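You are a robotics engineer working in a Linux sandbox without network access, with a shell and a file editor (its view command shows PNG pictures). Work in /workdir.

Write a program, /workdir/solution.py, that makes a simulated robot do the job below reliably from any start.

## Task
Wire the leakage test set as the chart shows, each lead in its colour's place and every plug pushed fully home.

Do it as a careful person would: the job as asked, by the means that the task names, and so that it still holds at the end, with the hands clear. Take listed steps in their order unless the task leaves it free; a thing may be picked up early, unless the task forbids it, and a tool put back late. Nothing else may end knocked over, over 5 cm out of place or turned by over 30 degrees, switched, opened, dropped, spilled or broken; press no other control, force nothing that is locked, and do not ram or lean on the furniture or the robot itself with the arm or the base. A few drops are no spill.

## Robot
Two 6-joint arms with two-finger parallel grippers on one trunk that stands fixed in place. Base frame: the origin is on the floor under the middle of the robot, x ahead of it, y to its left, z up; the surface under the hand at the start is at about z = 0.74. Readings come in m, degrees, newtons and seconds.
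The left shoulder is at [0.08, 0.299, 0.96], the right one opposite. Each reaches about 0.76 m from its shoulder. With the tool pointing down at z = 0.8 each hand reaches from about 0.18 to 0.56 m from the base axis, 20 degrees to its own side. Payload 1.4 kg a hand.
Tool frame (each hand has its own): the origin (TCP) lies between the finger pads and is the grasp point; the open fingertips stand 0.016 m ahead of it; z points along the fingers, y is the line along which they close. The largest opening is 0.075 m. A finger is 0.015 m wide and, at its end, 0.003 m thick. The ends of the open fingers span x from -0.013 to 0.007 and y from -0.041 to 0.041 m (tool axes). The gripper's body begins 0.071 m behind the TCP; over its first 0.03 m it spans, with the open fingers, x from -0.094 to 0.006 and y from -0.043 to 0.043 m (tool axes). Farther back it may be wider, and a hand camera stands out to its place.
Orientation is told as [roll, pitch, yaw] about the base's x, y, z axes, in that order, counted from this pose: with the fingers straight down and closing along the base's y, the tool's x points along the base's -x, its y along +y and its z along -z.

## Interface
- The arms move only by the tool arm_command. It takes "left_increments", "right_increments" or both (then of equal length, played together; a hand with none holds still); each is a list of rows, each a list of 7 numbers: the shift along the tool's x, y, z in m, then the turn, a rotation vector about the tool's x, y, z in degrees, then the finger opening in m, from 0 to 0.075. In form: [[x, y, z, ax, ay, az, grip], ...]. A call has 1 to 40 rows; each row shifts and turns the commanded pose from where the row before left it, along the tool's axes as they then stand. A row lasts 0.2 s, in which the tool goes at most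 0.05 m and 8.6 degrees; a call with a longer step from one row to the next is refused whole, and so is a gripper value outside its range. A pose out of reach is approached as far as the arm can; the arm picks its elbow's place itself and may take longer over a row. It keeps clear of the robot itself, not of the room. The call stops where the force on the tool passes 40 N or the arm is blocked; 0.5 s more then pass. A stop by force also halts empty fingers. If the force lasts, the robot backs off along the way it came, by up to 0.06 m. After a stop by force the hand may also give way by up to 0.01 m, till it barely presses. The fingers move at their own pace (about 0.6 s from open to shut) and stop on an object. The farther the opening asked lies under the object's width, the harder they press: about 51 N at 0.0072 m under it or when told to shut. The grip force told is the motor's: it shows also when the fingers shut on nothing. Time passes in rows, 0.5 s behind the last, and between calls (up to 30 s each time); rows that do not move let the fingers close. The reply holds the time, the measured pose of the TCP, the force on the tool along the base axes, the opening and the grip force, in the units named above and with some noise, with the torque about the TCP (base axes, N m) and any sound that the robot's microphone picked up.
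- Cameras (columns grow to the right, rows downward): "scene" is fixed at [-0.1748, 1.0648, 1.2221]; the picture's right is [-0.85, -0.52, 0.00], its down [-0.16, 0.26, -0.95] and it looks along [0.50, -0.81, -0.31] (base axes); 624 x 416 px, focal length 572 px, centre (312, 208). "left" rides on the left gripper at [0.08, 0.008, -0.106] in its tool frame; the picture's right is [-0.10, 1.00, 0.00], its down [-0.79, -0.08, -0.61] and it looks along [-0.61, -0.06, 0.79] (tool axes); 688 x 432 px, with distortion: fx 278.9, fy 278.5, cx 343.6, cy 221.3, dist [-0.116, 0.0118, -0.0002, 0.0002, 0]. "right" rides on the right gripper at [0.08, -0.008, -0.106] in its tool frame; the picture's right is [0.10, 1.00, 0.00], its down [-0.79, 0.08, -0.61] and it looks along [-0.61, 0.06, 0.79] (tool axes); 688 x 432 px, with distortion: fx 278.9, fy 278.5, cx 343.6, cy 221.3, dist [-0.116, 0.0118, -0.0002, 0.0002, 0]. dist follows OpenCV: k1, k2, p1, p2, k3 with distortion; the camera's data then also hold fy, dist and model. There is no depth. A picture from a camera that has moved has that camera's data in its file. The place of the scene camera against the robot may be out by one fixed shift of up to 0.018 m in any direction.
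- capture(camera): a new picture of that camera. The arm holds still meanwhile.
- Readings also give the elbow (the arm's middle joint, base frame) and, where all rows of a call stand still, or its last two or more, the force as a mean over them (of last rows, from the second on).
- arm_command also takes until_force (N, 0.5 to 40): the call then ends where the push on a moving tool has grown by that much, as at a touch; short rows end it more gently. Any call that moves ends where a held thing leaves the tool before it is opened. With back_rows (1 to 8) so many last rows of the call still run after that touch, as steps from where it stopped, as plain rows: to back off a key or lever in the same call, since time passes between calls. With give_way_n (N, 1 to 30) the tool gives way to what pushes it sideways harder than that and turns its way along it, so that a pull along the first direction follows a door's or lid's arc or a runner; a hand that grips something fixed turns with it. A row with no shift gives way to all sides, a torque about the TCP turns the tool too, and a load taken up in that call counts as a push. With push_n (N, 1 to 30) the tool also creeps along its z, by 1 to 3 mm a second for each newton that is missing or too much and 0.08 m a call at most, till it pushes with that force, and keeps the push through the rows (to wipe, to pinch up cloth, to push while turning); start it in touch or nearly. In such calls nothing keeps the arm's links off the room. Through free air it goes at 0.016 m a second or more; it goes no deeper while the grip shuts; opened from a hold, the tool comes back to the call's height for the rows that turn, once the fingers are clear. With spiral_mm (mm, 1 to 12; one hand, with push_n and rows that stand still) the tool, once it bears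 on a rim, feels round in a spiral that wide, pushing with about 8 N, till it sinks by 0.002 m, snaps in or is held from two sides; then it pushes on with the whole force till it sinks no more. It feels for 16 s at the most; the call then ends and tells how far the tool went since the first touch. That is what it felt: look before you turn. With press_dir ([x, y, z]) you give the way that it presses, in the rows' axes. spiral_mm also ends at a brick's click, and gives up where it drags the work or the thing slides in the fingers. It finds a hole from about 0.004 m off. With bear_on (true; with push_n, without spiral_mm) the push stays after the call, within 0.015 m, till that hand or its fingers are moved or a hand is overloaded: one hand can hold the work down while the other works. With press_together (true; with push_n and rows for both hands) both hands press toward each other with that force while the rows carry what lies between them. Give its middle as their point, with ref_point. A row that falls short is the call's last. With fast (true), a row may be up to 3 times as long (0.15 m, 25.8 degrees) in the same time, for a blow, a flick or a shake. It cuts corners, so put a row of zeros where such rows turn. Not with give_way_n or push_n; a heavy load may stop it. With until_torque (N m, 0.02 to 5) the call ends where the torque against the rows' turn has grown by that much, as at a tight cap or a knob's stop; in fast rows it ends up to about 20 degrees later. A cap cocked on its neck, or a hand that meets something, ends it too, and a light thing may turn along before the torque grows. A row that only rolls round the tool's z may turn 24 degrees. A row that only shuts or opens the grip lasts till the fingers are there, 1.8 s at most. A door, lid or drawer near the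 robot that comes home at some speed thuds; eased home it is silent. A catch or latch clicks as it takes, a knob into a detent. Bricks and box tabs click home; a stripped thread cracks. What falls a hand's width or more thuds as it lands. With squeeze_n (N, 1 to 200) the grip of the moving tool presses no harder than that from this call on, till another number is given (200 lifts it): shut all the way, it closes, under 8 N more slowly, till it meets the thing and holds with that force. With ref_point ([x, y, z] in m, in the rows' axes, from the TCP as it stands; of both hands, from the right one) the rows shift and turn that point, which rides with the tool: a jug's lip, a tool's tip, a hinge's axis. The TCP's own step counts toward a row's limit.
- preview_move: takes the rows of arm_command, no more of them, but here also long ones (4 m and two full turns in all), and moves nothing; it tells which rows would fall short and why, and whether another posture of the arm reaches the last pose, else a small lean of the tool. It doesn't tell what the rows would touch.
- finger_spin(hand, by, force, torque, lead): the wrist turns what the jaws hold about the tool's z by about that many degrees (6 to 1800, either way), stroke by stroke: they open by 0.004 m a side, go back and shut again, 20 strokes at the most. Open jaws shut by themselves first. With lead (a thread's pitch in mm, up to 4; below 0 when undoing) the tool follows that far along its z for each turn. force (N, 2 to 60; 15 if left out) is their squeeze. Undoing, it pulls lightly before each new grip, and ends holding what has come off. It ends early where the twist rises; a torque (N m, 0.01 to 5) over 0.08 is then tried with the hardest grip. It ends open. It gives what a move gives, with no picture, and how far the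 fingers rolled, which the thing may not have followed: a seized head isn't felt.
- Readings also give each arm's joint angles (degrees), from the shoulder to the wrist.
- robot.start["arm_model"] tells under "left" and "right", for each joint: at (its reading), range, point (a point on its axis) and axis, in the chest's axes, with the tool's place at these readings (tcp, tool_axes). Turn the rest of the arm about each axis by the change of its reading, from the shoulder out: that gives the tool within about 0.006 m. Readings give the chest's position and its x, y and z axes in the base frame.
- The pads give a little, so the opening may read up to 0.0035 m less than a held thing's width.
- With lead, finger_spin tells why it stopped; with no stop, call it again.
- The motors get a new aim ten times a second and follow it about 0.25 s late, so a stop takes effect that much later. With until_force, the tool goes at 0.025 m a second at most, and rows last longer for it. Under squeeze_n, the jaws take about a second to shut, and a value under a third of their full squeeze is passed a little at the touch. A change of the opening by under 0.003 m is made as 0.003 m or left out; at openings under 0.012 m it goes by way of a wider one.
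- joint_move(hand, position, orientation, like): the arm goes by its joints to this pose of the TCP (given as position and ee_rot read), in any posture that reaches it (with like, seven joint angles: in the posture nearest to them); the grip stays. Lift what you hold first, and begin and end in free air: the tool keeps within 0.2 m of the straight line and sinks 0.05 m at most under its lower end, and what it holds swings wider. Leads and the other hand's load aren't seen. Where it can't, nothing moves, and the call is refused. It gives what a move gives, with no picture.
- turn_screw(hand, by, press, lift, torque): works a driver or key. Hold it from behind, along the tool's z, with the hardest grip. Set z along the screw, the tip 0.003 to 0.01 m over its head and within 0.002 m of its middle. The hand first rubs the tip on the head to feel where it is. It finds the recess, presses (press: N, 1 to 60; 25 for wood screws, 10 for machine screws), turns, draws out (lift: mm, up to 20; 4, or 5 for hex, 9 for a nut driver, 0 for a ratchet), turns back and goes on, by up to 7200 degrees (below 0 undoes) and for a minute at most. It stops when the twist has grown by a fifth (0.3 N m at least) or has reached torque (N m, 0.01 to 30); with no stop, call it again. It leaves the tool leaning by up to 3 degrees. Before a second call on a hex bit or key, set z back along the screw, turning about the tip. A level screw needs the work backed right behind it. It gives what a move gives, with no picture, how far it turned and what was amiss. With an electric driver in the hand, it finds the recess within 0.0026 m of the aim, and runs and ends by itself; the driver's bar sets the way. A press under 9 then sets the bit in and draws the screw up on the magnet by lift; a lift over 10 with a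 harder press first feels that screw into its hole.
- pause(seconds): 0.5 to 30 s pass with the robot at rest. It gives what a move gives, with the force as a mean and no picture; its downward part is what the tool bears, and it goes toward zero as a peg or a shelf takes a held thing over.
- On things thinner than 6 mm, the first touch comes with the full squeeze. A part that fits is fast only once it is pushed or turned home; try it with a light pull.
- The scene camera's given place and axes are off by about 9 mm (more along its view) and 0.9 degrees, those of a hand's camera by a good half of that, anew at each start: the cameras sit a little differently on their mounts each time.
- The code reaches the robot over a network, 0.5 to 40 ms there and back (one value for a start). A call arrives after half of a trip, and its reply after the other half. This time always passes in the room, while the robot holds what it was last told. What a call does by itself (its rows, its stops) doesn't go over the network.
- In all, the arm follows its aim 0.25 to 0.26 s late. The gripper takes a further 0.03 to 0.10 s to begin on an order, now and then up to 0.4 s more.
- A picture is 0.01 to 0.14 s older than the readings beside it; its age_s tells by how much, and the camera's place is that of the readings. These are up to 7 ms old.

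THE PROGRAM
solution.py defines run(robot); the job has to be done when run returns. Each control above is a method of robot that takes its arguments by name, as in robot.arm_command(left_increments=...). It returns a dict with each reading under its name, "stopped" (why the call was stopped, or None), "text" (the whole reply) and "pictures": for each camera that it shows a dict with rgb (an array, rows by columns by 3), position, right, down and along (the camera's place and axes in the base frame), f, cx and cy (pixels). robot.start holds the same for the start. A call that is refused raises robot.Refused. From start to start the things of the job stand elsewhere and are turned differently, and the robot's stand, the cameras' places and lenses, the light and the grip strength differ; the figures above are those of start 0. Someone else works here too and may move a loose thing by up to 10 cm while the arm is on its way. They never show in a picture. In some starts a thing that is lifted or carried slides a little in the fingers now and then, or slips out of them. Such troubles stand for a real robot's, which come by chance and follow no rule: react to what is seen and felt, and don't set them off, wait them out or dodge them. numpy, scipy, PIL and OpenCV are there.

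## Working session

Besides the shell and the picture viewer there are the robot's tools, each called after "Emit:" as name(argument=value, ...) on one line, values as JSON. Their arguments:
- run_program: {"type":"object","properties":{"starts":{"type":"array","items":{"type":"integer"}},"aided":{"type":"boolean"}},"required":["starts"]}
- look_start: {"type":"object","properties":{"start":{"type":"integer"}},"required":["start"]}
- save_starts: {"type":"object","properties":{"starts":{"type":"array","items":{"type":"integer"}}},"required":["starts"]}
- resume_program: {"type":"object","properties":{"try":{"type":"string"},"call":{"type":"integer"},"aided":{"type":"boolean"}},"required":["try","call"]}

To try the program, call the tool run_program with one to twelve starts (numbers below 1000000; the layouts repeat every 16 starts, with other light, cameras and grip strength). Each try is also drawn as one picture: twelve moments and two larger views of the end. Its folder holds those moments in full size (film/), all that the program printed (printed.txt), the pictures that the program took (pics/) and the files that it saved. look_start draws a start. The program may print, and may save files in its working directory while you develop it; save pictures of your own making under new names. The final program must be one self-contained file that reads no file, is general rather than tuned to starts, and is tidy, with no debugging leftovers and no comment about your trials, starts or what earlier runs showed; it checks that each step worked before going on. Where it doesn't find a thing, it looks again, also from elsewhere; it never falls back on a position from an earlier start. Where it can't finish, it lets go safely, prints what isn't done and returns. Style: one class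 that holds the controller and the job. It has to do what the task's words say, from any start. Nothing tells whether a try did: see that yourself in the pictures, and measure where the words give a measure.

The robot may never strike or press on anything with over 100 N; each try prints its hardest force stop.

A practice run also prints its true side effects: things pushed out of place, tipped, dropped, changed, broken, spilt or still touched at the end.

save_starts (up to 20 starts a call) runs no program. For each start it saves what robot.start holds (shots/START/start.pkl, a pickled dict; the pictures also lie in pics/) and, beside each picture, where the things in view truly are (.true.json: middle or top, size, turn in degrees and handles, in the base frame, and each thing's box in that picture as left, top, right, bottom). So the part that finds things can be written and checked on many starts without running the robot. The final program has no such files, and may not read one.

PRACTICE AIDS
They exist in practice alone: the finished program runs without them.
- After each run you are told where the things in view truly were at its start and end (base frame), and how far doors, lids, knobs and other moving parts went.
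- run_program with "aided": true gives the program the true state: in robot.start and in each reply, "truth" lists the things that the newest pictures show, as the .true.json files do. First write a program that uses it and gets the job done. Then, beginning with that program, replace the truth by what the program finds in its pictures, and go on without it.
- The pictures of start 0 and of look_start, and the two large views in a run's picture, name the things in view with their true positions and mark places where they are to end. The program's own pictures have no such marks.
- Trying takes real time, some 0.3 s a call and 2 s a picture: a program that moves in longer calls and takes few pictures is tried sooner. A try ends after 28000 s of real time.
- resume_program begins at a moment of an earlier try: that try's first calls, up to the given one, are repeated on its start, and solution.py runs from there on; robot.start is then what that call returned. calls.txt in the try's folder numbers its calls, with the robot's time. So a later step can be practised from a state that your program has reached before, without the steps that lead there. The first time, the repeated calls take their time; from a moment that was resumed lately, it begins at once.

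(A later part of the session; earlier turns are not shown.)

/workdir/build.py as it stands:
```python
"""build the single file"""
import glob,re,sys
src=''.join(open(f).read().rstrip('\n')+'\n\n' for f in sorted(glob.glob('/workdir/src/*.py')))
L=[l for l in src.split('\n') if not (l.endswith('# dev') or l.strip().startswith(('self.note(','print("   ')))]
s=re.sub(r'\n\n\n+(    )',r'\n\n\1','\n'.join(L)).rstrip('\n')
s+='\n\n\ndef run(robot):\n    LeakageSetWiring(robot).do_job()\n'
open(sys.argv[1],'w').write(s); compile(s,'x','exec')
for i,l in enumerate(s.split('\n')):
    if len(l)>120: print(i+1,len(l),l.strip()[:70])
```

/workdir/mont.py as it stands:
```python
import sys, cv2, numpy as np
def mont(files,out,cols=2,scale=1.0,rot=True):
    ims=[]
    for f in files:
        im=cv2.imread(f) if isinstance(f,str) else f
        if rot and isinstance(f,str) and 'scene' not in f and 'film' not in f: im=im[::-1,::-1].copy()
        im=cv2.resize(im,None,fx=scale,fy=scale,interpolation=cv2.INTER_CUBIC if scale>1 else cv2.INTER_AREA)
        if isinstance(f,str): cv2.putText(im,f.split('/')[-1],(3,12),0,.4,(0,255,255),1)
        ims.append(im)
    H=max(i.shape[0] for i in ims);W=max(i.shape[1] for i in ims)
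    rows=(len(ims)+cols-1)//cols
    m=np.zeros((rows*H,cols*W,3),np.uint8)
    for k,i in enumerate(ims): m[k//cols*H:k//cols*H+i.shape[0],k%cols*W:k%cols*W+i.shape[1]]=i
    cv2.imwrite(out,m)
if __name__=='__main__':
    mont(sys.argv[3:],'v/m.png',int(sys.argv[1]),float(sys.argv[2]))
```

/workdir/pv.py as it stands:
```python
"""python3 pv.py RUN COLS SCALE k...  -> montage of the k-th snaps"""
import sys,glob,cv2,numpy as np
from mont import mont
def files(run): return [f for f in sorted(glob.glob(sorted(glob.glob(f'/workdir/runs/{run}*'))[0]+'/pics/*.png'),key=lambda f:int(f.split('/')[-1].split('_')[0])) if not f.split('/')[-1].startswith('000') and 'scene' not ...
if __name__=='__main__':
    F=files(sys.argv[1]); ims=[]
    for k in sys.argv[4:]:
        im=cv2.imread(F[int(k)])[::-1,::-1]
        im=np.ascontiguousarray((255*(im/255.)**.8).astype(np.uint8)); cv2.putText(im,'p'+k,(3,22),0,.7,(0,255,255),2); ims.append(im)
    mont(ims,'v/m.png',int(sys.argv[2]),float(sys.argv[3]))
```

Emit:
run_program(starts=[247,406,317,355,456,359,444,396,390,407,373,335], aided=true)

```text
start 247: the program ran to its end; ended at 938 s after 595 calls; force stops 0; side effects: none; picture: runs/040_start247/film.png
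truly, at the start (base frame, m): blue test lead middle [0.237, 0.28, 0.744]; blue banana plug middle [0.339, 0.351, 0.747], turned -68.0 degrees; blue banana plug middle [0.35, 0.308, 0.747], turned -62.0 degrees; black test lead middle [0.242, 0.255, 0.746]; black banana plug middle [0.364, 0.254, 0.747], turned -101.0 degrees; black banana plug middle [0.352, 0.21, 0.747], turned -101.0 degrees; green test lead middle [0.26, 0.119, 0.744]; green banana plug middle [0.376, 0.151, 0.747], turned -86.0 degrees; green banana plug middle [0.379, 0.105, 0.747], turned -86.0 degrees; red test lead middle [0.267, 0.061, 0.743]; red banana plug middle [0.387, 0.063, 0.747], turned -100.0 degrees; red banana plug middle [0.379, 0.018, 0.747], turned -100.0 degrees; yellow test lead middle [0.305, -0.07, 0.743]; yellow banana plug middle [0.422, -0.043, 0.747], turned -88.0 degrees; yellow banana plug middle [0.423, -0.089, 0.747], turned -88.0 degrees; green pointer knob middle [0.31, -0.16, 0.749], turned -75.0 degrees
truly, at the end (base frame, m): blue test lead middle [0.415, 0.059, 0.784]; blue banana plug middle [0.482, -0.078, 0.78], turned -91.0 degrees; blue banana plug middle [0.482, 0.098, 0.78], turned 90.0 degrees; black test lead middle [0.41, 0.19, 0.788]; black banana plug middle [0.482, 0.333, 0.78], turned -89.0 degrees; black banana plug middle [0.482, 0.138, 0.78], turned -90.0 degrees; green test lead middle [0.367, 0.025, 0.757]; green banana plug middle [0.482, 0.058, 0.78], turned -90.0 degrees; green banana plug middle [0.482, 0.002, 0.78], turned -90.0 degrees; red test lead middle [0.396, 0.214, 0.802]; red banana plug middle [0.482, 0.293, 0.78], turned -90.0 degrees; red banana plug middle [0.482, 0.233, 0.78], turned -90.0 degrees; yellow test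 lead middle [0.389, 0.064, 0.767]; yellow banana plug middle [0.482, 0.193, 0.78], turned -90.0 degrees; yellow banana plug middle [0.482, -0.038, 0.78], turned -90.0 degrees; dial panel middle [0.33, -0.388, 0.768], turned -90.0 degrees
                                                                                                                                                                                                                                                                                                                                                                                                                                                                                                                                                                                                                                                                                                                                                                                                                                                                                                                                                                                                                                                                                                                                                                                                                                                                                                                                                                                                                                                                                                                                                                                                                                                                                                                                                                                                                                                                                                                                                                                                                                                                                                                                                                                                                                                 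                                                                                                                                                                                                                                                                                                                                         faulty []

start 406: the program ran to its end; ended at 1078 s after 689 calls; force stops 0; side effects: none; picture: runs/040_start406/film.png
truly, at the start (base frame, m): blue test lead middle [0.349, 0.205, 0.744]; blue banana plug middle [0.451, 0.27, 0.747], turned -66.0 degrees; blue banana plug middle [0.468, 0.227, 0.747], turned -71.0 degrees; black test lead middle [0.375, 0.146, 0.743]; black banana plug middle [0.491, 0.178, 0.747], turned -83.0 degrees; black banana plug middle [0.493, 0.132, 0.747], turned -86.0 degrees; green test lead middle [0.313, 0.013, 0.743]; green banana plug middle [0.417, 0.072, 0.747], turned -72.0 degrees; green banana plug middle [0.432, 0.028, 0.747], turned -72.0 degrees; red test lead middle [0.307, -0.102, 0.743]; red banana plug middle [0.417, -0.054, 0.747], turned -77.0 degrees; red banana plug middle [0.427, -0.099, 0.747], turned -77.0 degrees; yellow test lead middle [0.369, -0.203, 0.743]; yellow banana plug middle [0.481, -0.158, 0.747], turned -78.0 degrees; yellow banana plug middle [0.49, -0.203, 0.747], turned -79.0 degrees; dial panel middle [0.38, -0.488, 0.768], turned -90.0 degrees
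truly, at the end (base frame, m): blue test lead middle [0.442, -0.089, 0.769]; blue banana plug middle [0.532, -0.178, 0.78], turned -90.0 degrees; blue banana plug middle [0.532, -0.002, 0.78], turned -90.0 degrees; black test lead middle [0.425, 0.132, 0.758]; black banana plug middle [0.532, 0.233, 0.78], turned -90.0 degrees; black banana plug middle [0.532, 0.038, 0.78], turned -90.0 degrees; green test lead middle [0.418, -0.071, 0.758]; green banana plug middle [0.532, -0.042, 0.78], turned -90.0 degrees; green banana plug middle [0.532, -0.098, 0.78], turned -90.0 degrees; red test lead middle [0.417, 0.159, 0.76]; red banana plug middle [0.532, 0.193, 0.78], turned -90.0 degrees; red banana plug middle [0.532, 0.133, 0.78], turned -90.0 degrees; yellow test lead middle [0.429, -0.021, 0.763]; yellow banana plug middle [0.532, 0.093, 0.78], turned -90.0 degrees; yellow banana plug middle [0.532, -0.138, 0.78], turned -90.0 degrees; dial panel middle [0.38, -0.488, 0.768], turned -90.0 degrees
                                                                                                                                                                                                                                                                                                                                                                                                                                                                                                                                                                                                                                                                                                                                                                                                                                                                                                                                                                                                                                                                                                                                                                                                                                                                                                                                                                                                                                      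                                                                                                                                                                                                                                                                                                                                                                                                                                                                                                                                                                                                                                                                                                                                                                                                                                                                                                                                                                                                                                                                                                                                                    faulty []

start 317: the program ran to its end; ended at 953 s after 606 calls; force stops 0; side effects: none; picture: runs/040_start317/film.png
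truly, at the start (base frame, m): blue test lead middle [0.241, 0.244, 0.743]; blue banana plug middle [0.36, 0.263, 0.747], turned -92.0 degrees; blue banana plug middle [0.358, 0.217, 0.747], turned -92.0 degrees; black test lead middle [0.289, 0.085, 0.743]; black banana plug middle [0.382, 0.16, 0.747], turned -63.0 degrees; black banana plug middle [0.404, 0.12, 0.747], turned -62.0 degrees; green test lead middle [0.245, 0.053, 0.744]; green banana plug middle [0.365, 0.061, 0.747], turned -90.0 degrees; green banana plug middle [0.36, 0.016, 0.747], turned -99.0 degrees; red test lead middle [0.299, -0.13, 0.748]; red banana plug middle [0.394, -0.055, 0.747], turned -62.0 degrees; red banana plug middle [0.415, -0.096, 0.747], turned -62.0 degrees; yellow test lead middle [0.239, -0.139, 0.743]; yellow banana plug middle [0.359, -0.144, 0.747], turned -104.0 degrees; yellow banana plug middle [0.348, -0.189, 0.747], turned -104.0 degrees; green pointer knob middle [0.31, -0.26, 0.749], turned -75.0 degrees
truly, at the end (base frame, m): blue test lead middle [0.392, -0.092, 0.77]; blue banana plug middle [0.482, -0.178, 0.78], turned -90.0 degrees; blue banana plug middle [0.482, -0.002, 0.78], turned -90.0 degrees; black test lead middle [0.374, 0.135, 0.759]; black banana plug middle [0.482, 0.233, 0.78], turned -90.0 degrees; black banana plug middle [0.482, 0.038, 0.78], turned -90.0 degrees; green test lead middle [0.367, -0.075, 0.758]; green banana plug middle [0.482, -0.042, 0.78], turned -90.0 degrees; green banana plug middle [0.482, -0.098, 0.78], turned -90.0 degrees; red test lead middle [0.366, 0.165, 0.763]; red banana plug middle [0.482, 0.193, 0.78], turned -90.0 degrees; red banana plug middle [0.482, 0.133, 0.78], turned -90.0 degrees; yellow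 test lead middle [0.379, -0.021, 0.763]; yellow banana plug middle [0.482, 0.093, 0.78], turned -90.0 degrees; yellow banana plug middle [0.482, -0.138, 0.78], turned -90.0 degrees; dial panel middle [0.33, -0.488, 0.768], turned -90.0 degrees
                                                                                                                                                                                                                                                                                                                                                                                                                                                                                                                                                                                                                                                                                                                                                                                                                                                                                                                                                                                                                                                                                                                                                                                                                                                                                                                                                                                                                                                                                                                                                                                                                                                                                                                                                                                                                                                                                                                                                                                                                                                                                                                                                                                                                                           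                                                                                                                                                                                                                                                                                                                                               faulty []

start 355: the program ran to its end; ended at 1012 s after 635 calls; force stops 0; side effects: none; picture: runs/040_start355/film.png
truly, at the start (base frame, m): blue test lead middle [0.308, 0.147, 0.743]; blue banana plug middle [0.421, 0.189, 0.747], turned -81.0 degrees; blue banana plug middle [0.427, 0.144, 0.747], turned -83.0 degrees; black test lead middle [0.304, 0.079, 0.744]; black banana plug middle [0.422, 0.1, 0.747], turned -89.0 degrees; black banana plug middle [0.422, 0.053, 0.747], turned -95.0 degrees; green test lead middle [0.362, -0.049, 0.743]; green banana plug middle [0.472, 0.0, 0.747], turned -77.0 degrees; green banana plug middle [0.482, -0.045, 0.747], turned -77.0 degrees; red test lead middle [0.325, -0.145, 0.743]; red banana plug middle [0.432, -0.09, 0.747], turned -74.0 degrees; red banana plug middle [0.444, -0.134, 0.747], turned -74.0 degrees; yellow test lead middle [0.319, -0.206, 0.744]; yellow banana plug middle [0.44, -0.211, 0.747], turned -102.0 degrees; yellow banana plug middle [0.427, -0.256, 0.747], turned -103.0 degrees; green pointer knob middle [0.36, -0.31, 0.749], turned -75.0 degrees
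truly, at the end (base frame, m): blue test lead middle [0.434, -0.156, 0.788]; blue banana plug middle [0.533, -0.228, 0.78], turned -54.0 degrees; blue banana plug middle [0.532, -0.052, 0.78], turned -90.0 degrees; black test lead middle [0.424, 0.088, 0.759]; black banana plug middle [0.532, 0.183, 0.78], turned -89.0 degrees; black banana plug middle [0.532, -0.012, 0.78], turned -90.0 degrees; green test lead middle [0.417, -0.126, 0.759]; green banana plug middle [0.532, -0.092, 0.78], turned -90.0 degrees; green banana plug middle [0.532, -0.148, 0.78], turned -90.0 degrees; red test lead middle [0.416, 0.116, 0.76]; red banana plug middle [0.532, 0.143, 0.78], turned -90.0 degrees; red banana plug middle [0.532, 0.083, 0.78], turned -90.0 degrees; yellow test lead middle [0.429, -0.071, 0.764]; yellow banana plug middle [0.532, 0.043, 0.78], turned -90.0 degrees; yellow banana plug middle [0.533, -0.188, 0.78], turned -90.0 degrees; yellow switch deck middle [0.357, -0.369, 0.767], turned -110.0 degrees
                                                                                                                                                                                                                                                                                                                                                                                                                                                                                                                                                                                                                                                                                                                                                                                                                                                                                                                                                                                                                                                                                                                                                                                                                                                                                                                                                                                                                           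                                                                                                                                                                                                                                                                                                                                                                                                                                                                                                                                                                                                                                                                                                                                                                                                                                                                                                                                                                                                                                                                                                                                                               faulty []

start 456: the program ran to its end; ended at 1188 s after 778 calls; force stops 0; side effects: none; picture: runs/040_start456/film.png
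truly, at the start (base frame, m): blue test lead middle [0.313, 0.184, 0.743]; blue banana plug middle [0.406, 0.26, 0.747], turned -62.0 degrees; blue banana plug middle [0.427, 0.219, 0.747], turned -62.0 degrees; black test lead middle [0.287, 0.108, 0.744]; black banana plug middle [0.395, 0.155, 0.747], turned -79.0 degrees; black banana plug middle [0.409, 0.109, 0.747], turned -80.0 degrees; green test lead middle [0.379, 0.052, 0.743]; green banana plug middle [0.496, 0.081, 0.747], turned -87.0 degrees; green banana plug middle [0.498, 0.035, 0.747], turned -87.0 degrees; red test lead middle [0.362, -0.078, 0.743]; red banana plug middle [0.469, -0.024, 0.747], turned -74.0 degrees; red banana plug middle [0.482, -0.068, 0.747], turned -74.0 degrees; yellow test lead middle [0.376, -0.171, 0.743]; yellow banana plug middle [0.482, -0.116, 0.747], turned -74.0 degrees; yellow banana plug middle [0.495, -0.16, 0.747], turned -74.0 degrees; dial panel middle [0.38, -0.488, 0.768], turned -90.0 degrees
truly, at the end (base frame, m): blue test lead middle [0.443, -0.095, 0.767]; blue banana plug middle [0.532, -0.178, 0.78], turned -90.0 degrees; blue banana plug middle [0.532, -0.002, 0.78], turned -90.0 degrees; black test lead middle [0.424, 0.136, 0.758]; black banana plug middle [0.532, 0.233, 0.78], turned -90.0 degrees; black banana plug middle [0.532, 0.038, 0.78], turned -90.0 degrees; green test lead middle [0.422, -0.068, 0.755]; green banana plug middle [0.532, -0.042, 0.78], turned -77.0 degrees; green banana plug middle [0.532, -0.098, 0.78], turned -90.0 degrees; red test lead middle [0.417, 0.165, 0.76]; red banana plug middle [0.532, 0.193, 0.78], turned -90.0 degrees; red banana plug middle [0.532, 0.133, 0.78], turned -90.0 degrees; yellow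 test lead middle [0.43, -0.02, 0.761]; yellow banana plug middle [0.532, 0.093, 0.78], turned -90.0 degrees; yellow banana plug middle [0.532, -0.138, 0.78], turned -90.0 degrees; dial panel middle [0.38, -0.488, 0.768], turned -90.0 degrees
                                                                                                                                                                                                                                                                                                                                                                                                                                                                                                                                                                                                                                                                                                                                                                                                                                                                                                                                                                                                                                                                                                                                                                                                                                                                                                                                                                                                                                                                                                                                                                                                                                                                                                                                                                                                                                                                                                                                                                                                                                                                                                                                                                                                                                             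                                                                                                                                                                                                                                                                                                                                             faulty []

start 359: the program ran to its end; ended at 1665 s after 971 calls; force stops 0; side effects: none; picture: runs/040_start359/film.png
truly, at the start (base frame, m): blue test lead middle [0.238, 0.28, 0.744]; blue banana plug middle [0.339, 0.351, 0.747], turned -68.0 degrees; blue banana plug middle [0.35, 0.308, 0.747], turned -62.0 degrees; black test lead middle [0.242, 0.255, 0.746]; black banana plug middle [0.364, 0.254, 0.747], turned -101.0 degrees; black banana plug middle [0.352, 0.21, 0.747], turned -101.0 degrees; green test lead middle [0.26, 0.119, 0.744]; green banana plug middle [0.376, 0.151, 0.747], turned -86.0 degrees; green banana plug middle [0.379, 0.105, 0.747], turned -86.0 degrees; red test lead middle [0.267, 0.06, 0.743]; red banana plug middle [0.387, 0.063, 0.747], turned -100.0 degrees; red banana plug middle [0.379, 0.017, 0.747], turned -100.0 degrees; yellow test lead middle [0.305, -0.07, 0.743]; yellow banana plug middle [0.422, -0.043, 0.747], turned -88.0 degrees; yellow banana plug middle [0.423, -0.089, 0.747], turned -88.0 degrees; green pointer knob middle [0.31, -0.16, 0.749], turned -75.0 degrees
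truly, at the end (base frame, m): blue test lead middle [0.411, 0.024, 0.813]; blue banana plug middle [0.482, -0.078, 0.78], turned 89.0 degrees; blue banana plug middle [0.482, 0.098, 0.78], turned -123.0 degrees; black test lead middle [0.421, 0.239, 0.802]; black banana plug middle [0.482, 0.333, 0.78], turned 90.0 degrees; black banana plug middle [0.482, 0.138, 0.78], turned -90.0 degrees; green test lead middle [0.374, 0.027, 0.799]; green banana plug middle [0.482, 0.058, 0.78], turned 90.0 degrees; green banana plug middle [0.482, 0.002, 0.78], turned 90.0 degrees; red test lead middle [0.369, 0.245, 0.759]; red banana plug middle [0.482, 0.293, 0.78], turned -90.0 degrees; red banana plug middle [0.482, 0.233, 0.78], turned -90.0 degrees; yellow test lead middle [0.382, 0.091, 0.778]; yellow banana plug middle [0.482, 0.193, 0.78], turned -90.0 degrees; yellow banana plug middle [0.482, -0.038, 0.78], turned -90.0 degrees; dial panel middle [0.33, -0.388, 0.768], turned -90.0 degrees
                                                                                                                                                                                                                                                                                                                                                                                                                                                                                                                                                                                                                                                                                                                                                                                                                                                                                                                                                                                                                                                                                                                                                                                                                                                                                                                                                                                                                                              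                                                                                                                                                                                                                                                                                                                                                                                                                                                                                                                                                                                                                                                                                                                                                                                                                                                                                                                                                                                                                                                                                                                                            faulty []

start 444: the program ran to its end; ended at 899 s after 550 calls; force stops 0; side effects: none; picture: runs/040_start444/film.png
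truly, at the start (base frame, m): blue test lead middle [0.258, 0.302, 0.743]; blue banana plug middle [0.376, 0.328, 0.747], turned -89.0 degrees; blue banana plug middle [0.377, 0.282, 0.747], turned -89.0 degrees; black test lead middle [0.302, 0.186, 0.743]; black banana plug middle [0.422, 0.193, 0.747], turned -98.0 degrees; black banana plug middle [0.415, 0.147, 0.747], turned -98.0 degrees; green test lead middle [0.32, 0.026, 0.743]; green banana plug middle [0.414, 0.1, 0.747], turned -63.0 degrees; green banana plug middle [0.435, 0.059, 0.747], turned -63.0 degrees; red test lead middle [0.265, -0.03, 0.744]; red banana plug middle [0.382, -0.003, 0.747], turned -88.0 degrees; red banana plug middle [0.383, -0.049, 0.747], turned -89.0 degrees; yellow test lead middle [0.29, -0.121, 0.743]; yellow banana plug middle [0.409, -0.111, 0.747], turned -96.0 degrees; yellow banana plug middle [0.404, -0.157, 0.747], turned -96.0 degrees; green pointer knob middle [0.31, -0.21, 0.749], turned -75.0 degrees
truly, at the end (base frame, m): blue test lead middle [0.392, -0.042, 0.77]; blue banana plug middle [0.482, -0.128, 0.78], turned -90.0 degrees; blue banana plug middle [0.482, 0.048, 0.78], turned -90.0 degrees; black test lead middle [0.374, 0.186, 0.759]; black banana plug middle [0.482, 0.283, 0.78], turned -90.0 degrees; black banana plug middle [0.482, 0.088, 0.78], turned -90.0 degrees; green test lead middle [0.367, -0.025, 0.758]; green banana plug middle [0.482, 0.008, 0.78], turned -90.0 degrees; green banana plug middle [0.482, -0.048, 0.78], turned -90.0 degrees; red test lead middle [0.366, 0.216, 0.76]; red banana plug middle [0.482, 0.243, 0.78], turned -90.0 degrees; red banana plug middle [0.482, 0.183, 0.78], turned -90.0 degrees; yellow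 test lead middle [0.379, 0.029, 0.764]; yellow banana plug middle [0.482, 0.143, 0.78], turned -90.0 degrees; yellow banana plug middle [0.482, -0.088, 0.78], turned -90.0 degrees; dial panel middle [0.33, -0.438, 0.768], turned -90.0 degrees
                                                                                                                                                                                                                                                                                                                                                                                                                                                                                                                                                                                                                                                                                                                                                                                                                                                                                                                                                                                                                                                                                                                                                                                                                                                                                                                                                                                                                                                                                                                                                                                                                                                                                                                                                                                                                                                                                                                                                                                                                                                                                                                                                                                                                                            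                                                                                                                                                                                                                                                                                                                                              faulty []

start 396: the program ran to its end; ended at 870 s after 541 calls; force stops 0; side effects: none; picture: runs/040_start396/film.png
truly, at the start (base frame, m): blue test lead middle [0.258, 0.302, 0.743]; blue banana plug middle [0.376, 0.328, 0.747], turned -89.0 degrees; blue banana plug middle [0.377, 0.282, 0.747], turned -89.0 degrees; black test lead middle [0.302, 0.186, 0.743]; black banana plug middle [0.422, 0.193, 0.747], turned -98.0 degrees; black banana plug middle [0.415, 0.147, 0.747], turned -98.0 degrees; green test lead middle [0.32, 0.026, 0.743]; green banana plug middle [0.414, 0.1, 0.747], turned -63.0 degrees; green banana plug middle [0.435, 0.059, 0.747], turned -63.0 degrees; red test lead middle [0.265, -0.03, 0.744]; red banana plug middle [0.382, -0.003, 0.747], turned -88.0 degrees; red banana plug middle [0.383, -0.049, 0.747], turned -89.0 degrees; yellow test lead middle [0.29, -0.121, 0.743]; yellow banana plug middle [0.409, -0.111, 0.747], turned -96.0 degrees; yellow banana plug middle [0.404, -0.157, 0.747], turned -96.0 degrees; green pointer knob middle [0.31, -0.21, 0.749], turned -75.0 degrees
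truly, at the end (base frame, m): blue test lead middle [0.392, -0.042, 0.77]; blue banana plug middle [0.483, -0.128, 0.78], turned -90.0 degrees; blue banana plug middle [0.482, 0.048, 0.78], turned -90.0 degrees; black test lead middle [0.375, 0.185, 0.759]; black banana plug middle [0.482, 0.283, 0.78], turned -90.0 degrees; black banana plug middle [0.482, 0.088, 0.78], turned -90.0 degrees; green test lead middle [0.367, -0.024, 0.758]; green banana plug middle [0.482, 0.008, 0.78], turned -90.0 degrees; green banana plug middle [0.482, -0.048, 0.78], turned -90.0 degrees; red test lead middle [0.366, 0.217, 0.76]; red banana plug middle [0.482, 0.243, 0.78], turned -90.0 degrees; red banana plug middle [0.482, 0.183, 0.78], turned -90.0 degrees; yellow test lead middle [0.379, 0.03, 0.764]; yellow banana plug middle [0.482, 0.143, 0.78], turned -90.0 degrees; yellow banana plug middle [0.482, -0.088, 0.78], turned -90.0 degrees; dial panel middle [0.33, -0.438, 0.768], turned -90.0 degrees
                                                                                                                                                                                                                                                                                                                                                                                                                                                                                                                                                                                                                                                                                                                                                                                                                                                                                                                                                                                                                                                                                                                                                                                                                                                                                                                                                                                                                                           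                                                                                                                                                                                                                                                                                                                                                                                                                                                                                                                                                                                                                                                                                                                                                                                                                                                                                                                                                                                                                                                                                                                                               faulty []

start 390: the program ran to its end; ended at 1050 s after 656 calls; force stops 0; side effects: none; picture: runs/040_start390/film.png
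truly, at the start (base frame, m): blue test lead middle [0.349, 0.206, 0.744]; blue banana plug middle [0.45, 0.27, 0.747], turned -66.0 degrees; blue banana plug middle [0.468, 0.227, 0.747], turned -71.0 degrees; black test lead middle [0.374, 0.146, 0.743]; black banana plug middle [0.491, 0.178, 0.747], turned -83.0 degrees; black banana plug middle [0.493, 0.133, 0.747], turned -86.0 degrees; green test lead middle [0.313, 0.013, 0.743]; green banana plug middle [0.417, 0.072, 0.747], turned -72.0 degrees; green banana plug middle [0.432, 0.028, 0.747], turned -72.0 degrees; red test lead middle [0.307, -0.102, 0.743]; red banana plug middle [0.417, -0.054, 0.747], turned -77.0 degrees; red banana plug middle [0.427, -0.098, 0.747], turned -77.0 degrees; yellow test lead middle [0.369, -0.202, 0.743]; yellow banana plug middle [0.481, -0.157, 0.747], turned -78.0 degrees; yellow banana plug middle [0.49, -0.203, 0.747], turned -79.0 degrees; green pointer knob middle [0.361, -0.262, 0.749], turned -79.0 degrees
truly, at the end (base frame, m): blue test lead middle [0.442, -0.089, 0.769]; blue banana plug middle [0.532, -0.178, 0.78], turned -90.0 degrees; blue banana plug middle [0.532, -0.002, 0.78], turned -90.0 degrees; black test lead middle [0.425, 0.134, 0.758]; black banana plug middle [0.532, 0.233, 0.78], turned -90.0 degrees; black banana plug middle [0.532, 0.038, 0.78], turned -90.0 degrees; green test lead middle [0.417, -0.074, 0.757]; green banana plug middle [0.532, -0.042, 0.78], turned -90.0 degrees; green banana plug middle [0.532, -0.098, 0.78], turned -90.0 degrees; red test lead middle [0.416, 0.161, 0.76]; red banana plug middle [0.532, 0.193, 0.78], turned -90.0 degrees; red banana plug middle [0.532, 0.133, 0.78], turned -90.0 degrees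; yellow test lead middle [0.429, -0.021, 0.763]; yellow banana plug middle [0.532, 0.093, 0.78], turned -90.0 degrees; yellow banana plug middle [0.532, -0.138, 0.78], turned -90.0 degrees; dial panel middle [0.38, -0.488, 0.768], turned -90.0 degrees
                                                                                                                                                                                                                                                                                                                                                                                                                                                                                                                                                                                                                                                                                                                                                                                                                                                                                                                                                                                                                                                                                                                                                                                                                                                                                                                                                                                                                                                                                                                                                                                                                                                                                                                                                                                                                                                                                                                                                                                                                                                                                                                                                                                                                                   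                                                                                                                                                                                                                                                                                                                                                       faulty []

start 407: the program ran to its end; ended at 1041 s after 654 calls; force stops 0; side effects: none; picture: runs/040_start407/film.png
truly, at the start (base frame, m): blue test lead middle [0.238, 0.28, 0.744]; blue banana plug middle [0.339, 0.351, 0.747], turned -68.0 degrees; blue banana plug middle [0.35, 0.308, 0.747], turned -62.0 degrees; black test lead middle [0.242, 0.255, 0.746]; black banana plug middle [0.364, 0.254, 0.747], turned -101.0 degrees; black banana plug middle [0.352, 0.21, 0.747], turned -101.0 degrees; green test lead middle [0.26, 0.119, 0.744]; green banana plug middle [0.376, 0.151, 0.747], turned -86.0 degrees; green banana plug middle [0.379, 0.105, 0.747], turned -86.0 degrees; red test lead middle [0.267, 0.06, 0.743]; red banana plug middle [0.387, 0.063, 0.747], turned -100.0 degrees; red banana plug middle [0.379, 0.017, 0.747], turned -100.0 degrees; yellow test lead middle [0.305, -0.07, 0.743]; yellow banana plug middle [0.422, -0.043, 0.747], turned -88.0 degrees; yellow banana plug middle [0.423, -0.089, 0.747], turned -88.0 degrees; dial panel middle [0.33, -0.388, 0.768], turned -90.0 degrees
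truly, at the end (base frame, m): blue test lead middle [0.419, 0.059, 0.79]; blue banana plug middle [0.482, 0.098, 0.78], turned -89.0 degrees; blue banana plug middle [0.482, -0.078, 0.78], turned 89.0 degrees; black test lead middle [0.419, 0.19, 0.787]; black banana plug middle [0.482, 0.332, 0.78], turned -88.0 degrees; black banana plug middle [0.482, 0.138, 0.78], turned -90.0 degrees; green test lead middle [0.368, 0.026, 0.758]; green banana plug middle [0.482, 0.058, 0.78], turned -90.0 degrees; green banana plug middle [0.482, 0.002, 0.78], turned -90.0 degrees; red test lead middle [0.367, 0.251, 0.764]; red banana plug middle [0.482, 0.293, 0.78], turned -90.0 degrees; red banana plug middle [0.482, 0.233, 0.78], turned -90.0 degrees; yellow test lead middle [0.383, 0.066, 0.765]; yellow banana plug middle [0.482, 0.193, 0.78], turned -90.0 degrees; yellow banana plug middle [0.482, -0.038, 0.78], turned -90.0 degrees; dial panel middle [0.33, -0.388, 0.768], turned -90.0 degrees
                                                                                                                                                                                                                                                                                                                                                                                                                                                                                                                                                                                                                                                                                                                                                                                                                                                                                                                                                                                                                                                                                                                                                                                                                                                                                                                                                                                                                                              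                                                                                                                                                                                                                                                                                                                                                                                                                                                                                                                                                                                                                                                                                                                                                                                                                                                                                                                                                                                                                                                                                                                                            faulty []

start 373: the program ran to its end; ended at 817 s after 510 calls; force stops 0; side effects: none; picture: runs/040_start373/film.png
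truly, at the start (base frame, m): blue test lead middle [0.271, 0.394, 0.742]; blue banana plug middle [0.388, 0.364, 0.747], turned -115.0 degrees; blue banana plug middle [0.368, 0.323, 0.747], turned -115.0 degrees; black test lead middle [0.33, 0.315, 0.748]; black banana plug middle [0.437, 0.265, 0.747], turned -123.0 degrees; black banana plug middle [0.412, 0.227, 0.747], turned -123.0 degrees; green test lead middle [0.262, 0.169, 0.743]; green banana plug middle [0.382, 0.156, 0.747], turned -107.0 degrees; green banana plug middle [0.368, 0.112, 0.747], turned -107.0 degrees; red test lead middle [0.308, 0.063, 0.743]; red banana plug middle [0.426, 0.041, 0.747], turned -111.0 degrees; red banana plug middle [0.409, -0.002, 0.747], turned -111.0 degrees; yellow test lead middle [0.291, -0.095, 0.743]; yellow banana plug middle [0.408, -0.07, 0.747], turned -89.0 degrees; yellow banana plug middle [0.409, -0.116, 0.747], turned -89.0 degrees; dial panel middle [0.33, -0.388, 0.768], turned -90.0 degrees
truly, at the end (base frame, m): blue test lead middle [0.391, 0.012, 0.771]; blue banana plug middle [0.482, -0.078, 0.78], turned -90.0 degrees; blue banana plug middle [0.482, 0.098, 0.78], turned -90.0 degrees; black test lead middle [0.374, 0.239, 0.761]; black banana plug middle [0.482, 0.333, 0.78], turned -90.0 degrees; black banana plug middle [0.482, 0.138, 0.78], turned -90.0 degrees; green test lead middle [0.367, 0.025, 0.758]; green banana plug middle [0.482, 0.058, 0.78], turned -90.0 degrees; green banana plug middle [0.482, 0.002, 0.78], turned -90.0 degrees; red test lead middle [0.366, 0.255, 0.76]; red banana plug middle [0.482, 0.293, 0.78], turned -90.0 degrees; red banana plug middle [0.482, 0.233, 0.78], turned -90.0 degrees; yellow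 test lead middle [0.379, 0.078, 0.763]; yellow banana plug middle [0.482, 0.193, 0.78], turned -90.0 degrees; yellow banana plug middle [0.482, -0.038, 0.78], turned -90.0 degrees; dial panel middle [0.33, -0.388, 0.768], turned -90.0 degrees
                                                                                                                                                                                                                                                                                                                                                                                                                                                                                                                                                                                                                                                                                                                                                                                                                                                                                                                                                                                                                                                                                                                                                                                                                                                                                                                                                                                                                                                                                                                                                                                                                                                                                                                                                                                                                                                                                                                                                                                                                                                                                                                                                                                                                                            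                                                                                                                                                                                                                                                                                                                                              faulty []

start 335: the program ran to its end; ended at 1446 s after 954 calls; force stops 0; side effects: none; picture: runs/040_start335/film.png
truly, at the start (base frame, m): blue test lead middle [0.287, 0.076, 0.743]; blue banana plug middle [0.391, 0.136, 0.747], turned -71.0 degrees; blue banana plug middle [0.406, 0.092, 0.747], turned -71.0 degrees; black test lead middle [0.376, 0.112, 0.744]; black banana plug middle [0.496, 0.129, 0.747], turned -96.0 degrees; black banana plug middle [0.491, 0.083, 0.747], turned -96.0 degrees; green test lead middle [0.354, 0.003, 0.743]; green banana plug middle [0.471, 0.032, 0.747], turned -87.0 degrees; green banana plug middle [0.473, -0.014, 0.747], turned -87.0 degrees; red test lead middle [0.357, -0.091, 0.743]; red banana plug middle [0.475, -0.113, 0.747], turned -112.0 degrees; red banana plug middle [0.458, -0.156, 0.747], turned -112.0 degrees; yellow test lead middle [0.339, -0.267, 0.743]; yellow banana plug middle [0.459, -0.264, 0.747], turned -100.0 degrees; yellow banana plug middle [0.451, -0.31, 0.747], turned -100.0 degrees; green pointer knob middle [0.36, -0.36, 0.749], turned -75.0 degrees
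truly, at the end (base frame, m): blue test lead middle [0.442, -0.188, 0.769]; blue banana plug middle [0.532, -0.278, 0.78], turned -90.0 degrees; blue banana plug middle [0.532, -0.102, 0.78], turned -90.0 degrees; black test lead middle [0.424, 0.034, 0.758]; black banana plug middle [0.532, 0.133, 0.78], turned -90.0 degrees; black banana plug middle [0.532, -0.062, 0.78], turned -90.0 degrees; green test lead middle [0.418, -0.175, 0.757]; green banana plug middle [0.533, -0.142, 0.78], turned -90.0 degrees; green banana plug middle [0.532, -0.198, 0.78], turned -90.0 degrees; red test lead middle [0.427, 0.053, 0.773]; red banana plug middle [0.532, 0.093, 0.78], turned 90.0 degrees; red banana plug middle [0.532, 0.033, 0.78], turned -90.0 degrees; yellow test lead middle [0.429, -0.122, 0.763]; yellow banana plug middle [0.532, -0.007, 0.78], turned -90.0 degrees; yellow banana plug middle [0.533, -0.238, 0.78], turned -90.0 degrees; yellow switch deck middle [0.357, -0.419, 0.767], turned -110.0 degrees
                                                                                                                                                                                                                                                                                                                                                                                                                                                                                                                                                                                                                                                                                                                                                                                                                                                                                                                                                                                                                                                                                                                                                                                                                                                                                                                                                                                                                          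                                                                                                                                                                                                                                                                                                                                                                                                                                                                                                                                                                                                                                                                                                                                                                                                                                                                                                                                                                                                                                                                                                                                                                faulty []
```

```bash
cd /workdir && export OMP_NUM_THREADS=1 && python3 build.py final.py && python3 chk.py final.py && cp final.py solution.py && ls runs | cut -c1-3 | uniq | tail -4 && python3 sm.py 040_start359 && python3 sm.py 040_start335 && python3 sm.py 040_start456 && python3 sm.py 040_start247; grep -h "heard" runs/040_*/printed.txt | sed 's/.*heard.: //' | sort | uniq -c
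```

```text
missing attrs [] unused methods ['do_job']
unused globals ['run']
long lines 0 total 1590
028
029
030
040
== 040_start359
blue None l t0/14 VIA n60 p27 h27 q1.00 laid[-125. 190. 7.]
black 4 l t0/28 n82 p34 h-34 q0.80 |1 0 -1 F18/10 d19.8
black 0 l t0/28 n118 p43 h-10 q0.77 SL-2.5/-0.31 HID0.00/0.27/1.25 SL-2.8/0.38 SL-3.0/0.56 STOP132(nged by as much as was asked) STOP133(nged by as much as was asked) laid[-105. 230. 7.]
A step did not work: a black plug lies out of reach OUT0:0.32/0.2 188 {'heard': 'pop'} |0 1 0 F18/10 d19.6
A step did not work: a black plug lies out of reach OUT0:0.30/0.2
A step did not work: a black plug lies out of reach OUT0:0.35/-1.1 305 {'heard': 'pop'} SL-0.5/0.23 SL-0.5/0.21 |1 0 1 F18/10 d18.6
A step did not work: a black plug lies out of reach OUT0:0.34/-0.5
A step did not work: a black plug lies out of reach OUT0:0.37/-0.4 374 {'heard': 'pop'} SHORT377 |1 1 -0 F18/10 d19.8
black 0 l t-30/0 VIA n409 p148 h154 q0.00 ERR[2.1, 5.6, -1.0] tilt80
A step did not work: a black plug lies out of reach OUT0:0.29/-0.3
red 1 l t0/28 n463 p174 h-10 q1.00 |0 1 -0 F18/8 d17.1
red 2 l t0/28 n499 p183 h-70 q1.00 |1 1 -1 F18/8 d18.6 OUT0:0.29/-0.7
green 7 l t0/28 n547 p197 h-26 q0.92 |2 1 -1 F18/8 d21.0
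green 6 r t0/28 n584 p206 h62 q1.00 |-0 0 -0 F18/10 d20.4 OUT4:0.64/-0.1 SHORT620 OUT0:0.28/-0.2
yellow 3 l t0/28 n639 p221 h2 q1.00 |0 1 0 F16/7 d18.0
yellow 8 r t0/28 n675 p230 h-43 q1.00 |0 1 0 F16/7 d18.5 OUT4:0.57/-1.4 SHORT709 OUT0:0.28/-0.6
blue 5 l t0/28 n722 p243 h-22 q1.00 |-1 0 1 F16/7 d17.6
blue 9 l t0/28 n756 p252 h58 q0.99 tilt82 |3 1 -3 F12/5 d5.8 NOSNAP |-1 1 0 F18/11 d19.3 OUT0:0.28/-0.6 OUT4:0.58/-1.8
A step did not work: a black plug lies out of reach OUT0:0.27/-0.4 849 {'heard': 'pop'} STOP850(nged by as much as was asked) 850 {'heard': 'thud'} |0 1 1 F12/5 d2.2 NOSNAP |1 1 1 F12/5 d2.4 NOSNAP SL-0.0/0.27 SL-2.3/0.27 SL-2.0/0.34 SL-1.0/0.28 |1 0 2 F19/14 d18.9
black 0 l t0/28 n933 p295 h-32 q0.34 tilt117 |-0 1 2 F16/7 d18.5 OUT1:0.68/-0.3 OUT4:0.57/-1.0
['black', 'red', 'green', 'yellow', 'blue']
real 3159 239 222
faulty []
== 040_start335
blue None l t0/28 VIA n62 p27 h18 q0.84 laid[-170. 170. 7.]
green None l t0/28 VIA n88 p34 h2 q0.92 laid[-120. 20. 7.]
green None l t0/28 VIA n108 p39 h2 q0.89 laid[-210. 80. 7.]
black 4 r t15/28 n132 p46 h-2 q0.81 |-2 -0 0 F18/10 d16.3
black 0 l t0/28 n177 p55 h-2 q0.57 |1 1 0 F12/5 d1.4 NOSNAP |0 1 0 F18/10 d18.4
blue None l t0/28 VIA n247 p73 h12 q0.59 STOP252(nged by as much as was asked) STOP256(nged by as much as was asked) STOP259(nged by as much as was asked) STOP263(nged by as much as was asked) GAP24
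blue None r t0/28 VIA n276 p77 h12 q0.75 STOP291(nged by as much as was asked) GAP24
blue None l t0/28/CABLE VIA n321 p81 h13 q0.69 GAP1
red 2 r t0/28 n341 p85 h-22 q1.00 |0 -0 -0 F18/8 d20.9
red 1 l t0/28 n386 p94 h-32 q1.00 SL-1.0/0.44 SL-1.0/0.43 |-0 1 -2 F12/5 d1.0 NOSNAP SL-1.3/0.48 SL-1.0/0.44 SL-1.3/0.44 |0 0 -2 F12/5 d1.1 NOSNAP SL-1.3/0.44 SL-1.5/0.24 SL-1.3/0.41 |-0 0 -2 F12/5 d0.6 NOSNAP SL-1.0/0.50 laid[-160. 220. 7.]
red 1 l t-15/28 n452 p109 h79 q0.48 ERR[-1.4, -0.1, 3.0] tilt95 |-2 1 3 F12/5 d-1.4 NOSNAP SL-3.0/-0.52 SL-2.8/-0.62 SL-2.5/-0.66 |1 0 0 F18/10 d19.4
green 7 r t0/28 n518 p126 h-17 q1.00 GAP2
green 7 r t0/28 n536 p130 h-19 q0.93 |1 -0 -1 F12/5 d1.6 NOSNAP |0 -0 -1 F18/8 d18.0 FALSE:green p140 q0.89
green 6 r t0/28 n594 p142 h95 q1.00 |-4 -1 2 F16/7 d15.0
yellow 3 r t0/28 n646 p157 h-10 q1.00 |1 0 -0 F18/10 d19.7
yellow 8 r t0/28 n688 p166 h-62 q1.00 |0 0 0 F18/8 d18.5 OUT4:0.59/-0.1
blue 5 r t0/28 n741 p180 h12 q0.52 STOP746(nged by as much as was asked) STOP750(nged by as much as was asked) STOP754(nged by as much as was asked) STOP758(nged by as much as was asked) GAP24
blue 5 r t0/28 n773 p184 h12 q0.64 STOP779(nged by as much as was asked) STOP783(nged by as much as was asked) STOP787(nged by as much as was asked) STOP791(nged by as much as was asked) GAP24
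blue 5 l t0/28/CABLE VIA n809 p190 h13 q0.68 laid[-210. 60. 7.]
blue 5 l t0/28 VIA n835 p196 h10 q0.79 laid[-180. 210. 7.]
blue 5 r t0/28 n859 p202 h-53 q1.00 |2 -0 -0 F18/8 d20.2
blue 9 r t0/28 n902 p213 h79 q0.98 |-3 -0 0 F18/12 d14.7 OUT4:0.61/-0.2
['black', 'red', 'green', 'yellow', 'blue']
real 2399 124 261
faulty []
== 040_start456
blue None l t0/28 VIA n62 p27 h28 q1.00 laid[-120. 200. 7.]
green None l t0/28 VIA n82 p32 h2 q1.00 laid[-90. -10. 7.]
green None l t0/28 VIA n103 p37 h3 q1.00 laid[-160. 30. 7.]
black 0 l t0/28 n124 p42 h8 q0.86 |1 1 -1 F18/10 d18.9
black 4 l t0/28 n162 p51 h-45 q0.86 |0 1 -0 F18/8 d18.7
red 1 l t0/28 n212 p65 h16 q1.00 |0 1 -1 F18/8 d17.1
red 2 l t0/28 n250 p74 h-55 q1.00 |-0 1 -0 F18/9 d18.2
yellow None r t0/28 VIA n303 p90 h16 q1.00 laid[-69.8 -160. 7. ]
green 7 r t0/28 n324 p95 h-1 q1.00 |-0 0 -0 F12/5 d1.6 NOSNAP |-0 1 0 F18/9 d18.0
green 6 r t0/28 n388 p108 h10 q0.89 |1 -0 -1 F18/10 d20.0 OUT4:0.69/-0.8
yellow 3 r t0/28 VIA n447 p125 h7 q1.00 laid[-119.8 -10. 7. ]
yellow 3 l t0/28 n472 p131 h26 q1.00 |1 1 -0 F12/5 d2.3 NOSNAP |1 1 -1 F18/8 d19.3
yellow 8 r t0/28 n537 p145 h-51 q1.00 |1 -0 -0 F16/7 d18.6 OUT4:0.58/-0.8
blue 5 l t0/28 n581 p158 h11 q1.00 |2 1 -1 F18/8 d20.2
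blue 9 l t0/14 VIA n625 p169 h70 q1.00 tilt83 SHORT636 SHORT637 laid[-169.9 -180. 7. ] SHORT644
blue 9 r t15/28 n653 p175 h-80 q0.97 tilt81 |1 0 -2 F12/5 d1.7 NOSNAP |1 -0 -2 F12/5 d2.5 NOSNAP SL-2.5/-0.29 SL-2.5/-0.22 |2 0 -4 F12/5 d2.3 NOSNAP |1 1 -1 F18/11 d18.7 OUT4:0.69/-0.3
['black', 'red', 'green', 'yellow', 'blue']
real 2192 107 259
faulty []
== 040_start247
blue None l t0/14 VIA n60 p27 h27 q1.00 laid[-125. 190. 7.]
black 4 l t0/28 n83 p34 h-31 q0.85 |0 1 -1 F18/10 d19.0
black 0 l t0/28 n125 p43 h-10 q0.81 |2 1 -1 F12/5 d2.9 NOSNAP |1 1 -0 F18/8 d18.9
red 1 l t0/28 n187 p60 h-10 q1.00 |0 1 -0 F18/9 d17.6
red 2 l t0/28 n225 p70 h-70 q1.00 |0 1 0 F18/10 d18.5
green 7 l t0/28 n274 p84 h-1 q1.00 |1 1 -0 F18/8 d20.1
green 6 r t0/28 n316 p94 h63 q0.98 |1 0 -1 F18/8 d20.3 OUT4:0.70/-0.8
yellow 3 l t0/28 n371 p109 h2 q1.00 |1 1 0 F16/7 d18.2
yellow 8 r t0/28 n409 p118 h-49 q0.72 |0 -0 -1 F18/10 d19.1
blue 5 l t0/28 n456 p131 h61 q0.90 STOP461(nged by as much as was asked) STOP468(the held thing left the tool) SL5.7/-0.93 HID0.29/0.30/0.97 laid[-113.5 177.1 7.1]
blue 5 l t0/28/CABLE VIA n488 p139 h63 q0.84 GAP1
blue 5 l t0/28 n506 p143 h57 q0.83 |-0 1 1 F19/13 d18.1
blue 9 l t0/28 n558 p152 h93 q0.74 HID0.00/0.00/0.30 |3 1 -2 F18/8 d23.4
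['black', 'red', 'green', 'yellow', 'blue']
real 1933 104 228
faulty []
      4 'pop'}
    124 'snap'}
      1 'thud'}
```

```bash
cd /workdir && export OMP_NUM_THREADS=1 && sed -n 1,75p runs/040_start359/printed.txt | cut -c1-200; python3 pv.py 040_start359 3 0.9 24 34 41 43 45 46 47 49 50 52 54 56
```

```text
 found blue n56 p25 [-146.9  175.9    9. ] h26 p-5.2 q0.999 gap75.1 err [ 0.7 -0.4  1.2] -2 tilt 89
 found blue n56 p25 [-157.1  220.8    7. ] h22 p-0.2 q0.998 gap75.1 err [ 1.8  1.  -0.1] 0 tilt 90
blue None left 0 14 False
 flat blue n60 p27 [-146.7  176.4    7.1] h27 p0.2 q0.974 gap24.1 err [0.9 0.3 0.1] -1 tilt 89
 hover blue n60 p27 [-147.9  175.9    9.1] h27 p-1.0 q0.999 gap24.1 err [-0.4 -0.1  1.9] -1 tilt 89
   way [0.   0.02 0.06 0.04 0.08 0.04 0.04 0.06 0.05 0.06 0.11 0.12 0.08 0.07 0.11]
 shut blue n66 p28 [-148.5  176.4    9.9] h27 p-1.0 q0.008 gap12.9 err [-1.   0.3  2.7] 0 tilt 89
 laid blue n70 p28 [-125.  190.    7.] h-5 p0.0 q0.000 gap50.0 err [ 2.4  1.2 -0. ] -14 tilt 90
 found blue n74 p30 [-156.9  220.8    7. ] h22 p-0.2 q1.000 gap74.7 err [ 1.9  1.  -0.1] 0 tilt 90
 found blue n74 p30 [-125.9  186.9    6.9] h9 p-0.4 q0.999 gap74.7 err [ 1.5  0.1 -0.1] -0 tilt 90
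 found black n78 p32 [-133.8  128.9    7. ] h-11 p0.0 q0.858 gap74.7 err [0.5 1.2 0. ] -0 tilt 90
 found black n78 p32 [-132.    90.1    7.1] h-34 p0.0 q0.787 gap74.7 err [1.  0.3 0.1] -1 tilt 90
black 4 left 0 28 True
 flat black n82 p34 [-131.5   89.     7.3] h-34 p1.3 q0.842 gap23.7 err [ 1.6 -0.7  0.4] -1 tilt 90
 hover black n82 p34 [-131.5   89.     7.3] h-34 p1.3 q0.798 gap23.7 err [ 1.6 -0.7  0.4] -1 tilt 90
   way [0.   0.02 0.02 0.04 0.04 0.04 0.04 0.04 0.05 0.05 0.03 0.04 0.04 0.05 0.05]
 shut black n88 p35 [-131.5   88.4    8.6] h-34 p1.3 q0.006 gap12.9 err [ 1.5 -0.3  1.8] -1 tilt 90
 lifted black n90 p36 [-141.5   93.8   45.1] h-34 p1.1 q0.000 gap12.9 err [1.6 0.1 0.3] -1 tilt 90
   slide 0.5 -0.51
   hidden 0.00 0.10 1.45
   slide 0.5 -0.14
 near black n92 p37 [-50.7  10.6  42. ] h-0 p0.4 q0.000 gap12.9 err [0.8 0.6 0. ] -0 tilt 89
   slide -0.3 0.12
 near black n94 p38 [-36.2  10.3  40.1] h-0 p0.0 q0.000 gap12.9 err [ 1.3  0.3 -0.9] -0 tilt 89
   [extra] 103 {'heard': 'snap'}
   press 0/0/0:2.2(-1,1,-0) 4/0/0:5.7(-2,-0,-1) 7/0/0:10.7(-6,-0,-4) 10/0/0:12.9(-12,0,2) 12/0/0:13.5(-15,1,1) 14/0/0:13.8(-16,-0,2) 16/0/0:14.3(-16,-2,5) 18/0/0:15.0(-24,1,0) 18/-2/0:19.6(-16,-2,-1) 
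   out 4 [[0.75, -0.0011], [0.8289, -0.0006], [0.8684, -0.0003], [0.3947, 0.0073]]
 in black n110 p39 [-16.   10.5  40. ] h0 p0.0 q0.000 gap24.1 err [ 0.5  0.5 -0. ] 0 tilt 89
 found black n114 p41 [-132.9  128.9    7.1] h-11 p0.2 q0.756 gap75.1 err [0.5 0.2 0.1] -1 tilt 90
black 0 left 0 28 True
 flat black n118 p43 [-132.   128.2    7.3] h-10 p1.2 q0.868 gap24.4 err [ 1.4 -0.3  0.4] -0 tilt 90
 hover black n118 p43 [-132.   128.2    7.3] h-10 p1.2 q0.769 gap24.4 err [ 1.4 -0.3  0.4] -0 tilt 90
   way [0.   0.02 0.02 0.04 0.04 0.04 0.04 0.04 0.05 0.05 0.03 0.04 0.04 0.05 0.05]
 shut black n124 p44 [-132.   128.8    8.2] h-10 p1.4 q0.005 gap12.9 err [1.4 1.3 1.4] -0 tilt 90
 lifted black n126 p45 [-142.9  130.3   46. ] h-10 p1.0 q0.000 gap12.9 err [1.4 0.8 0.2] -0 tilt 90
   slide -2.5 -0.31
   hidden 0.00 0.27 1.25
   slide -2.8 0.38
 near black n128 p46 [-50.2 206.3  39.3] h0 p0.5 q0.000 gap12.9 err [ 1.3  1.4 -5.6] 0 tilt 110
   slide -3.0 0.56
   [stop] 132 stopped in row 12 (left hand): the force on the tool changed by as much as was asked
   [stop] 133 stopped in row 2 (left hand): the force on the tool changed by as much as was asked
 laid black n136 p47 [-105.  230.    7.] h29 p0.0 q0.000 gap50.0 err [ 9.4  6.1 -4. ] -5 tilt 66
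 found black n140 p49 [-190.1  105.3    7. ] h-113 p-0.1 q0.355 gap74.7 err [ -86.4 -130.6   -4. ] 33 tilt 66
 found black n144 p51 [-112.   223.4   14. ] h42 p-19.8 q0.398 gap74.7 err [1.  0.7 0.1] 8 tilt 66
 found black n148 p53 [-111.8  223.1   14. ] h42 p-20.2 q0.383 gap74.7 err [1.1 0.5 0.1] 8 tilt 66
 found black n152 p55 [-316.2   -4.     6.9] h90 p-0.2 q0.411 gap74.7 err [-209.3 -223.5   -4.1] -34 tilt 66
 found black n156 p57 [-111.2  228.3    7. ] h33 p0.0 q0.305 gap74.7 err [ 2.9  4.9 -4. ] -1 tilt 66
 found black n160 p59 [-112.7  225.3   10.7] h36 p-4.7 q0.216 gap74.7 err [ 1.1  2.3 -1. ] 2 tilt 66
 found black n168 p63 [-191.1  103.3    7. ] h-111 p-0.2 q0.285 gap74.7 err [ -87.2 -132.6   -4. ] 35 tilt 66
A step did not work: a black plug lies out of reach
   out 4 [[0.8026, -0.0005], [0.8684, -0.0], [0.8684, -0.0], [0.4286, 0.0083]]
   out 0 [[0.2632, -0.0005], [0.3158, 0.0002], [0.1316, 0.0099], [0.1184, 0.0147]]
   [extra] 188 {'heard': 'pop'}
   slide 0.5 -0.26
 near black n192 p71 [-49.5  11.9  42.2] h-0 p0.3 q0.000 gap12.9 err [-0.   0.9  0.2] -0 tilt 88
   slide 0.2 0.07
 near black n195 p72 [-37.1  10.   39.5] h0 p-0.0 q0.000 gap12.9 err [0.4 1.  0.5] 0 tilt 88
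   [extra] 204 {'heard': 'snap'}
   press 0/0/0:0.5(-3,1,1) 4/0/0:1.0(-6,1,4) 7/0/0:1.6(-7,-0,4) 10/0/0:7.2(-9,0,-2) 12/0/0:12.1(-16,1,2) 14/0/0:12.6(-18,-0,6) 16/0/0:13.5(-22,1,1) 18/0/0:13.7(-25,-1,-0) 18/-2/0:18.8(-18,-1,-0) 18/2/
   out 4 [[0.7368, -0.0009], [0.8026, -0.0004], [0.6053, -0.0002], [0.4211, 0.0076]]
 in black n211 p73 [-16.   10.5  40. ] h0 p0.0 q0.000 gap24.1 err [ 0.5  0.5 -0. ] 1 tilt 90
 found black n227 p81 [-317.1   31.9    7.1] h-90 p-0.2 q0.290 gap74.7 err [-126.1 -280.6   46. ] 35 tilt 40
 found black n235 p85 [-317.4 -139.6    7. ] h90 p-0.1 q0.343 gap74.7 err [-309.4 -141.1  -33. ] 1 tilt 90
 found black n248 p91 [-311.6 -213.9    7. ] h85 p0.1 q0.310 gap75.1 err [-302.8 -215.4  -33. ] -4 tilt 90
A step did not work: a black plug lies out of reach
   out 4 [[0.8026, -0.0003], [0.8289, -0.0002], [0.8289, -0.0001], [0.4079, 0.0069]]
   out 0 [[0.2895, -0.0001], [0.3026, 0.0002], [0.1184, 0.0106], [0.0921, 0.0144]]
 found black n269 p101 [-316.9  -82.2    7. ] h90 p-0.3 q0.358 gap75.1 err [-308.9  -83.7  -33. ] 1 tilt 90
 found black n277 p105 [-317.3 -224.9    7. ] h-90 p-0.1 q0.353 gap75.1 err [-309.3 -243.4  -33. ] 1 tilt 90
 found black n290 p111 [-311.9 -201.3    7. ] h84 p-0.2 q0.462 gap75.1 err [-303.1 -202.8  -33. ] -5 tilt 90
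A step did not work: a black plug lies out of reach
   out 4 [[0.8289, -0.0006], [0.8553, -0.0004], [0.8553, -0.0003], [0.4079, 0.0059]]
   out 0 [[0.3506, -0.0011], [0.2632, 0.0009], [0.1316, 0.0092], [0.1316, 0.0152]]
   [extra] 305 {'heard': 'pop'}
```

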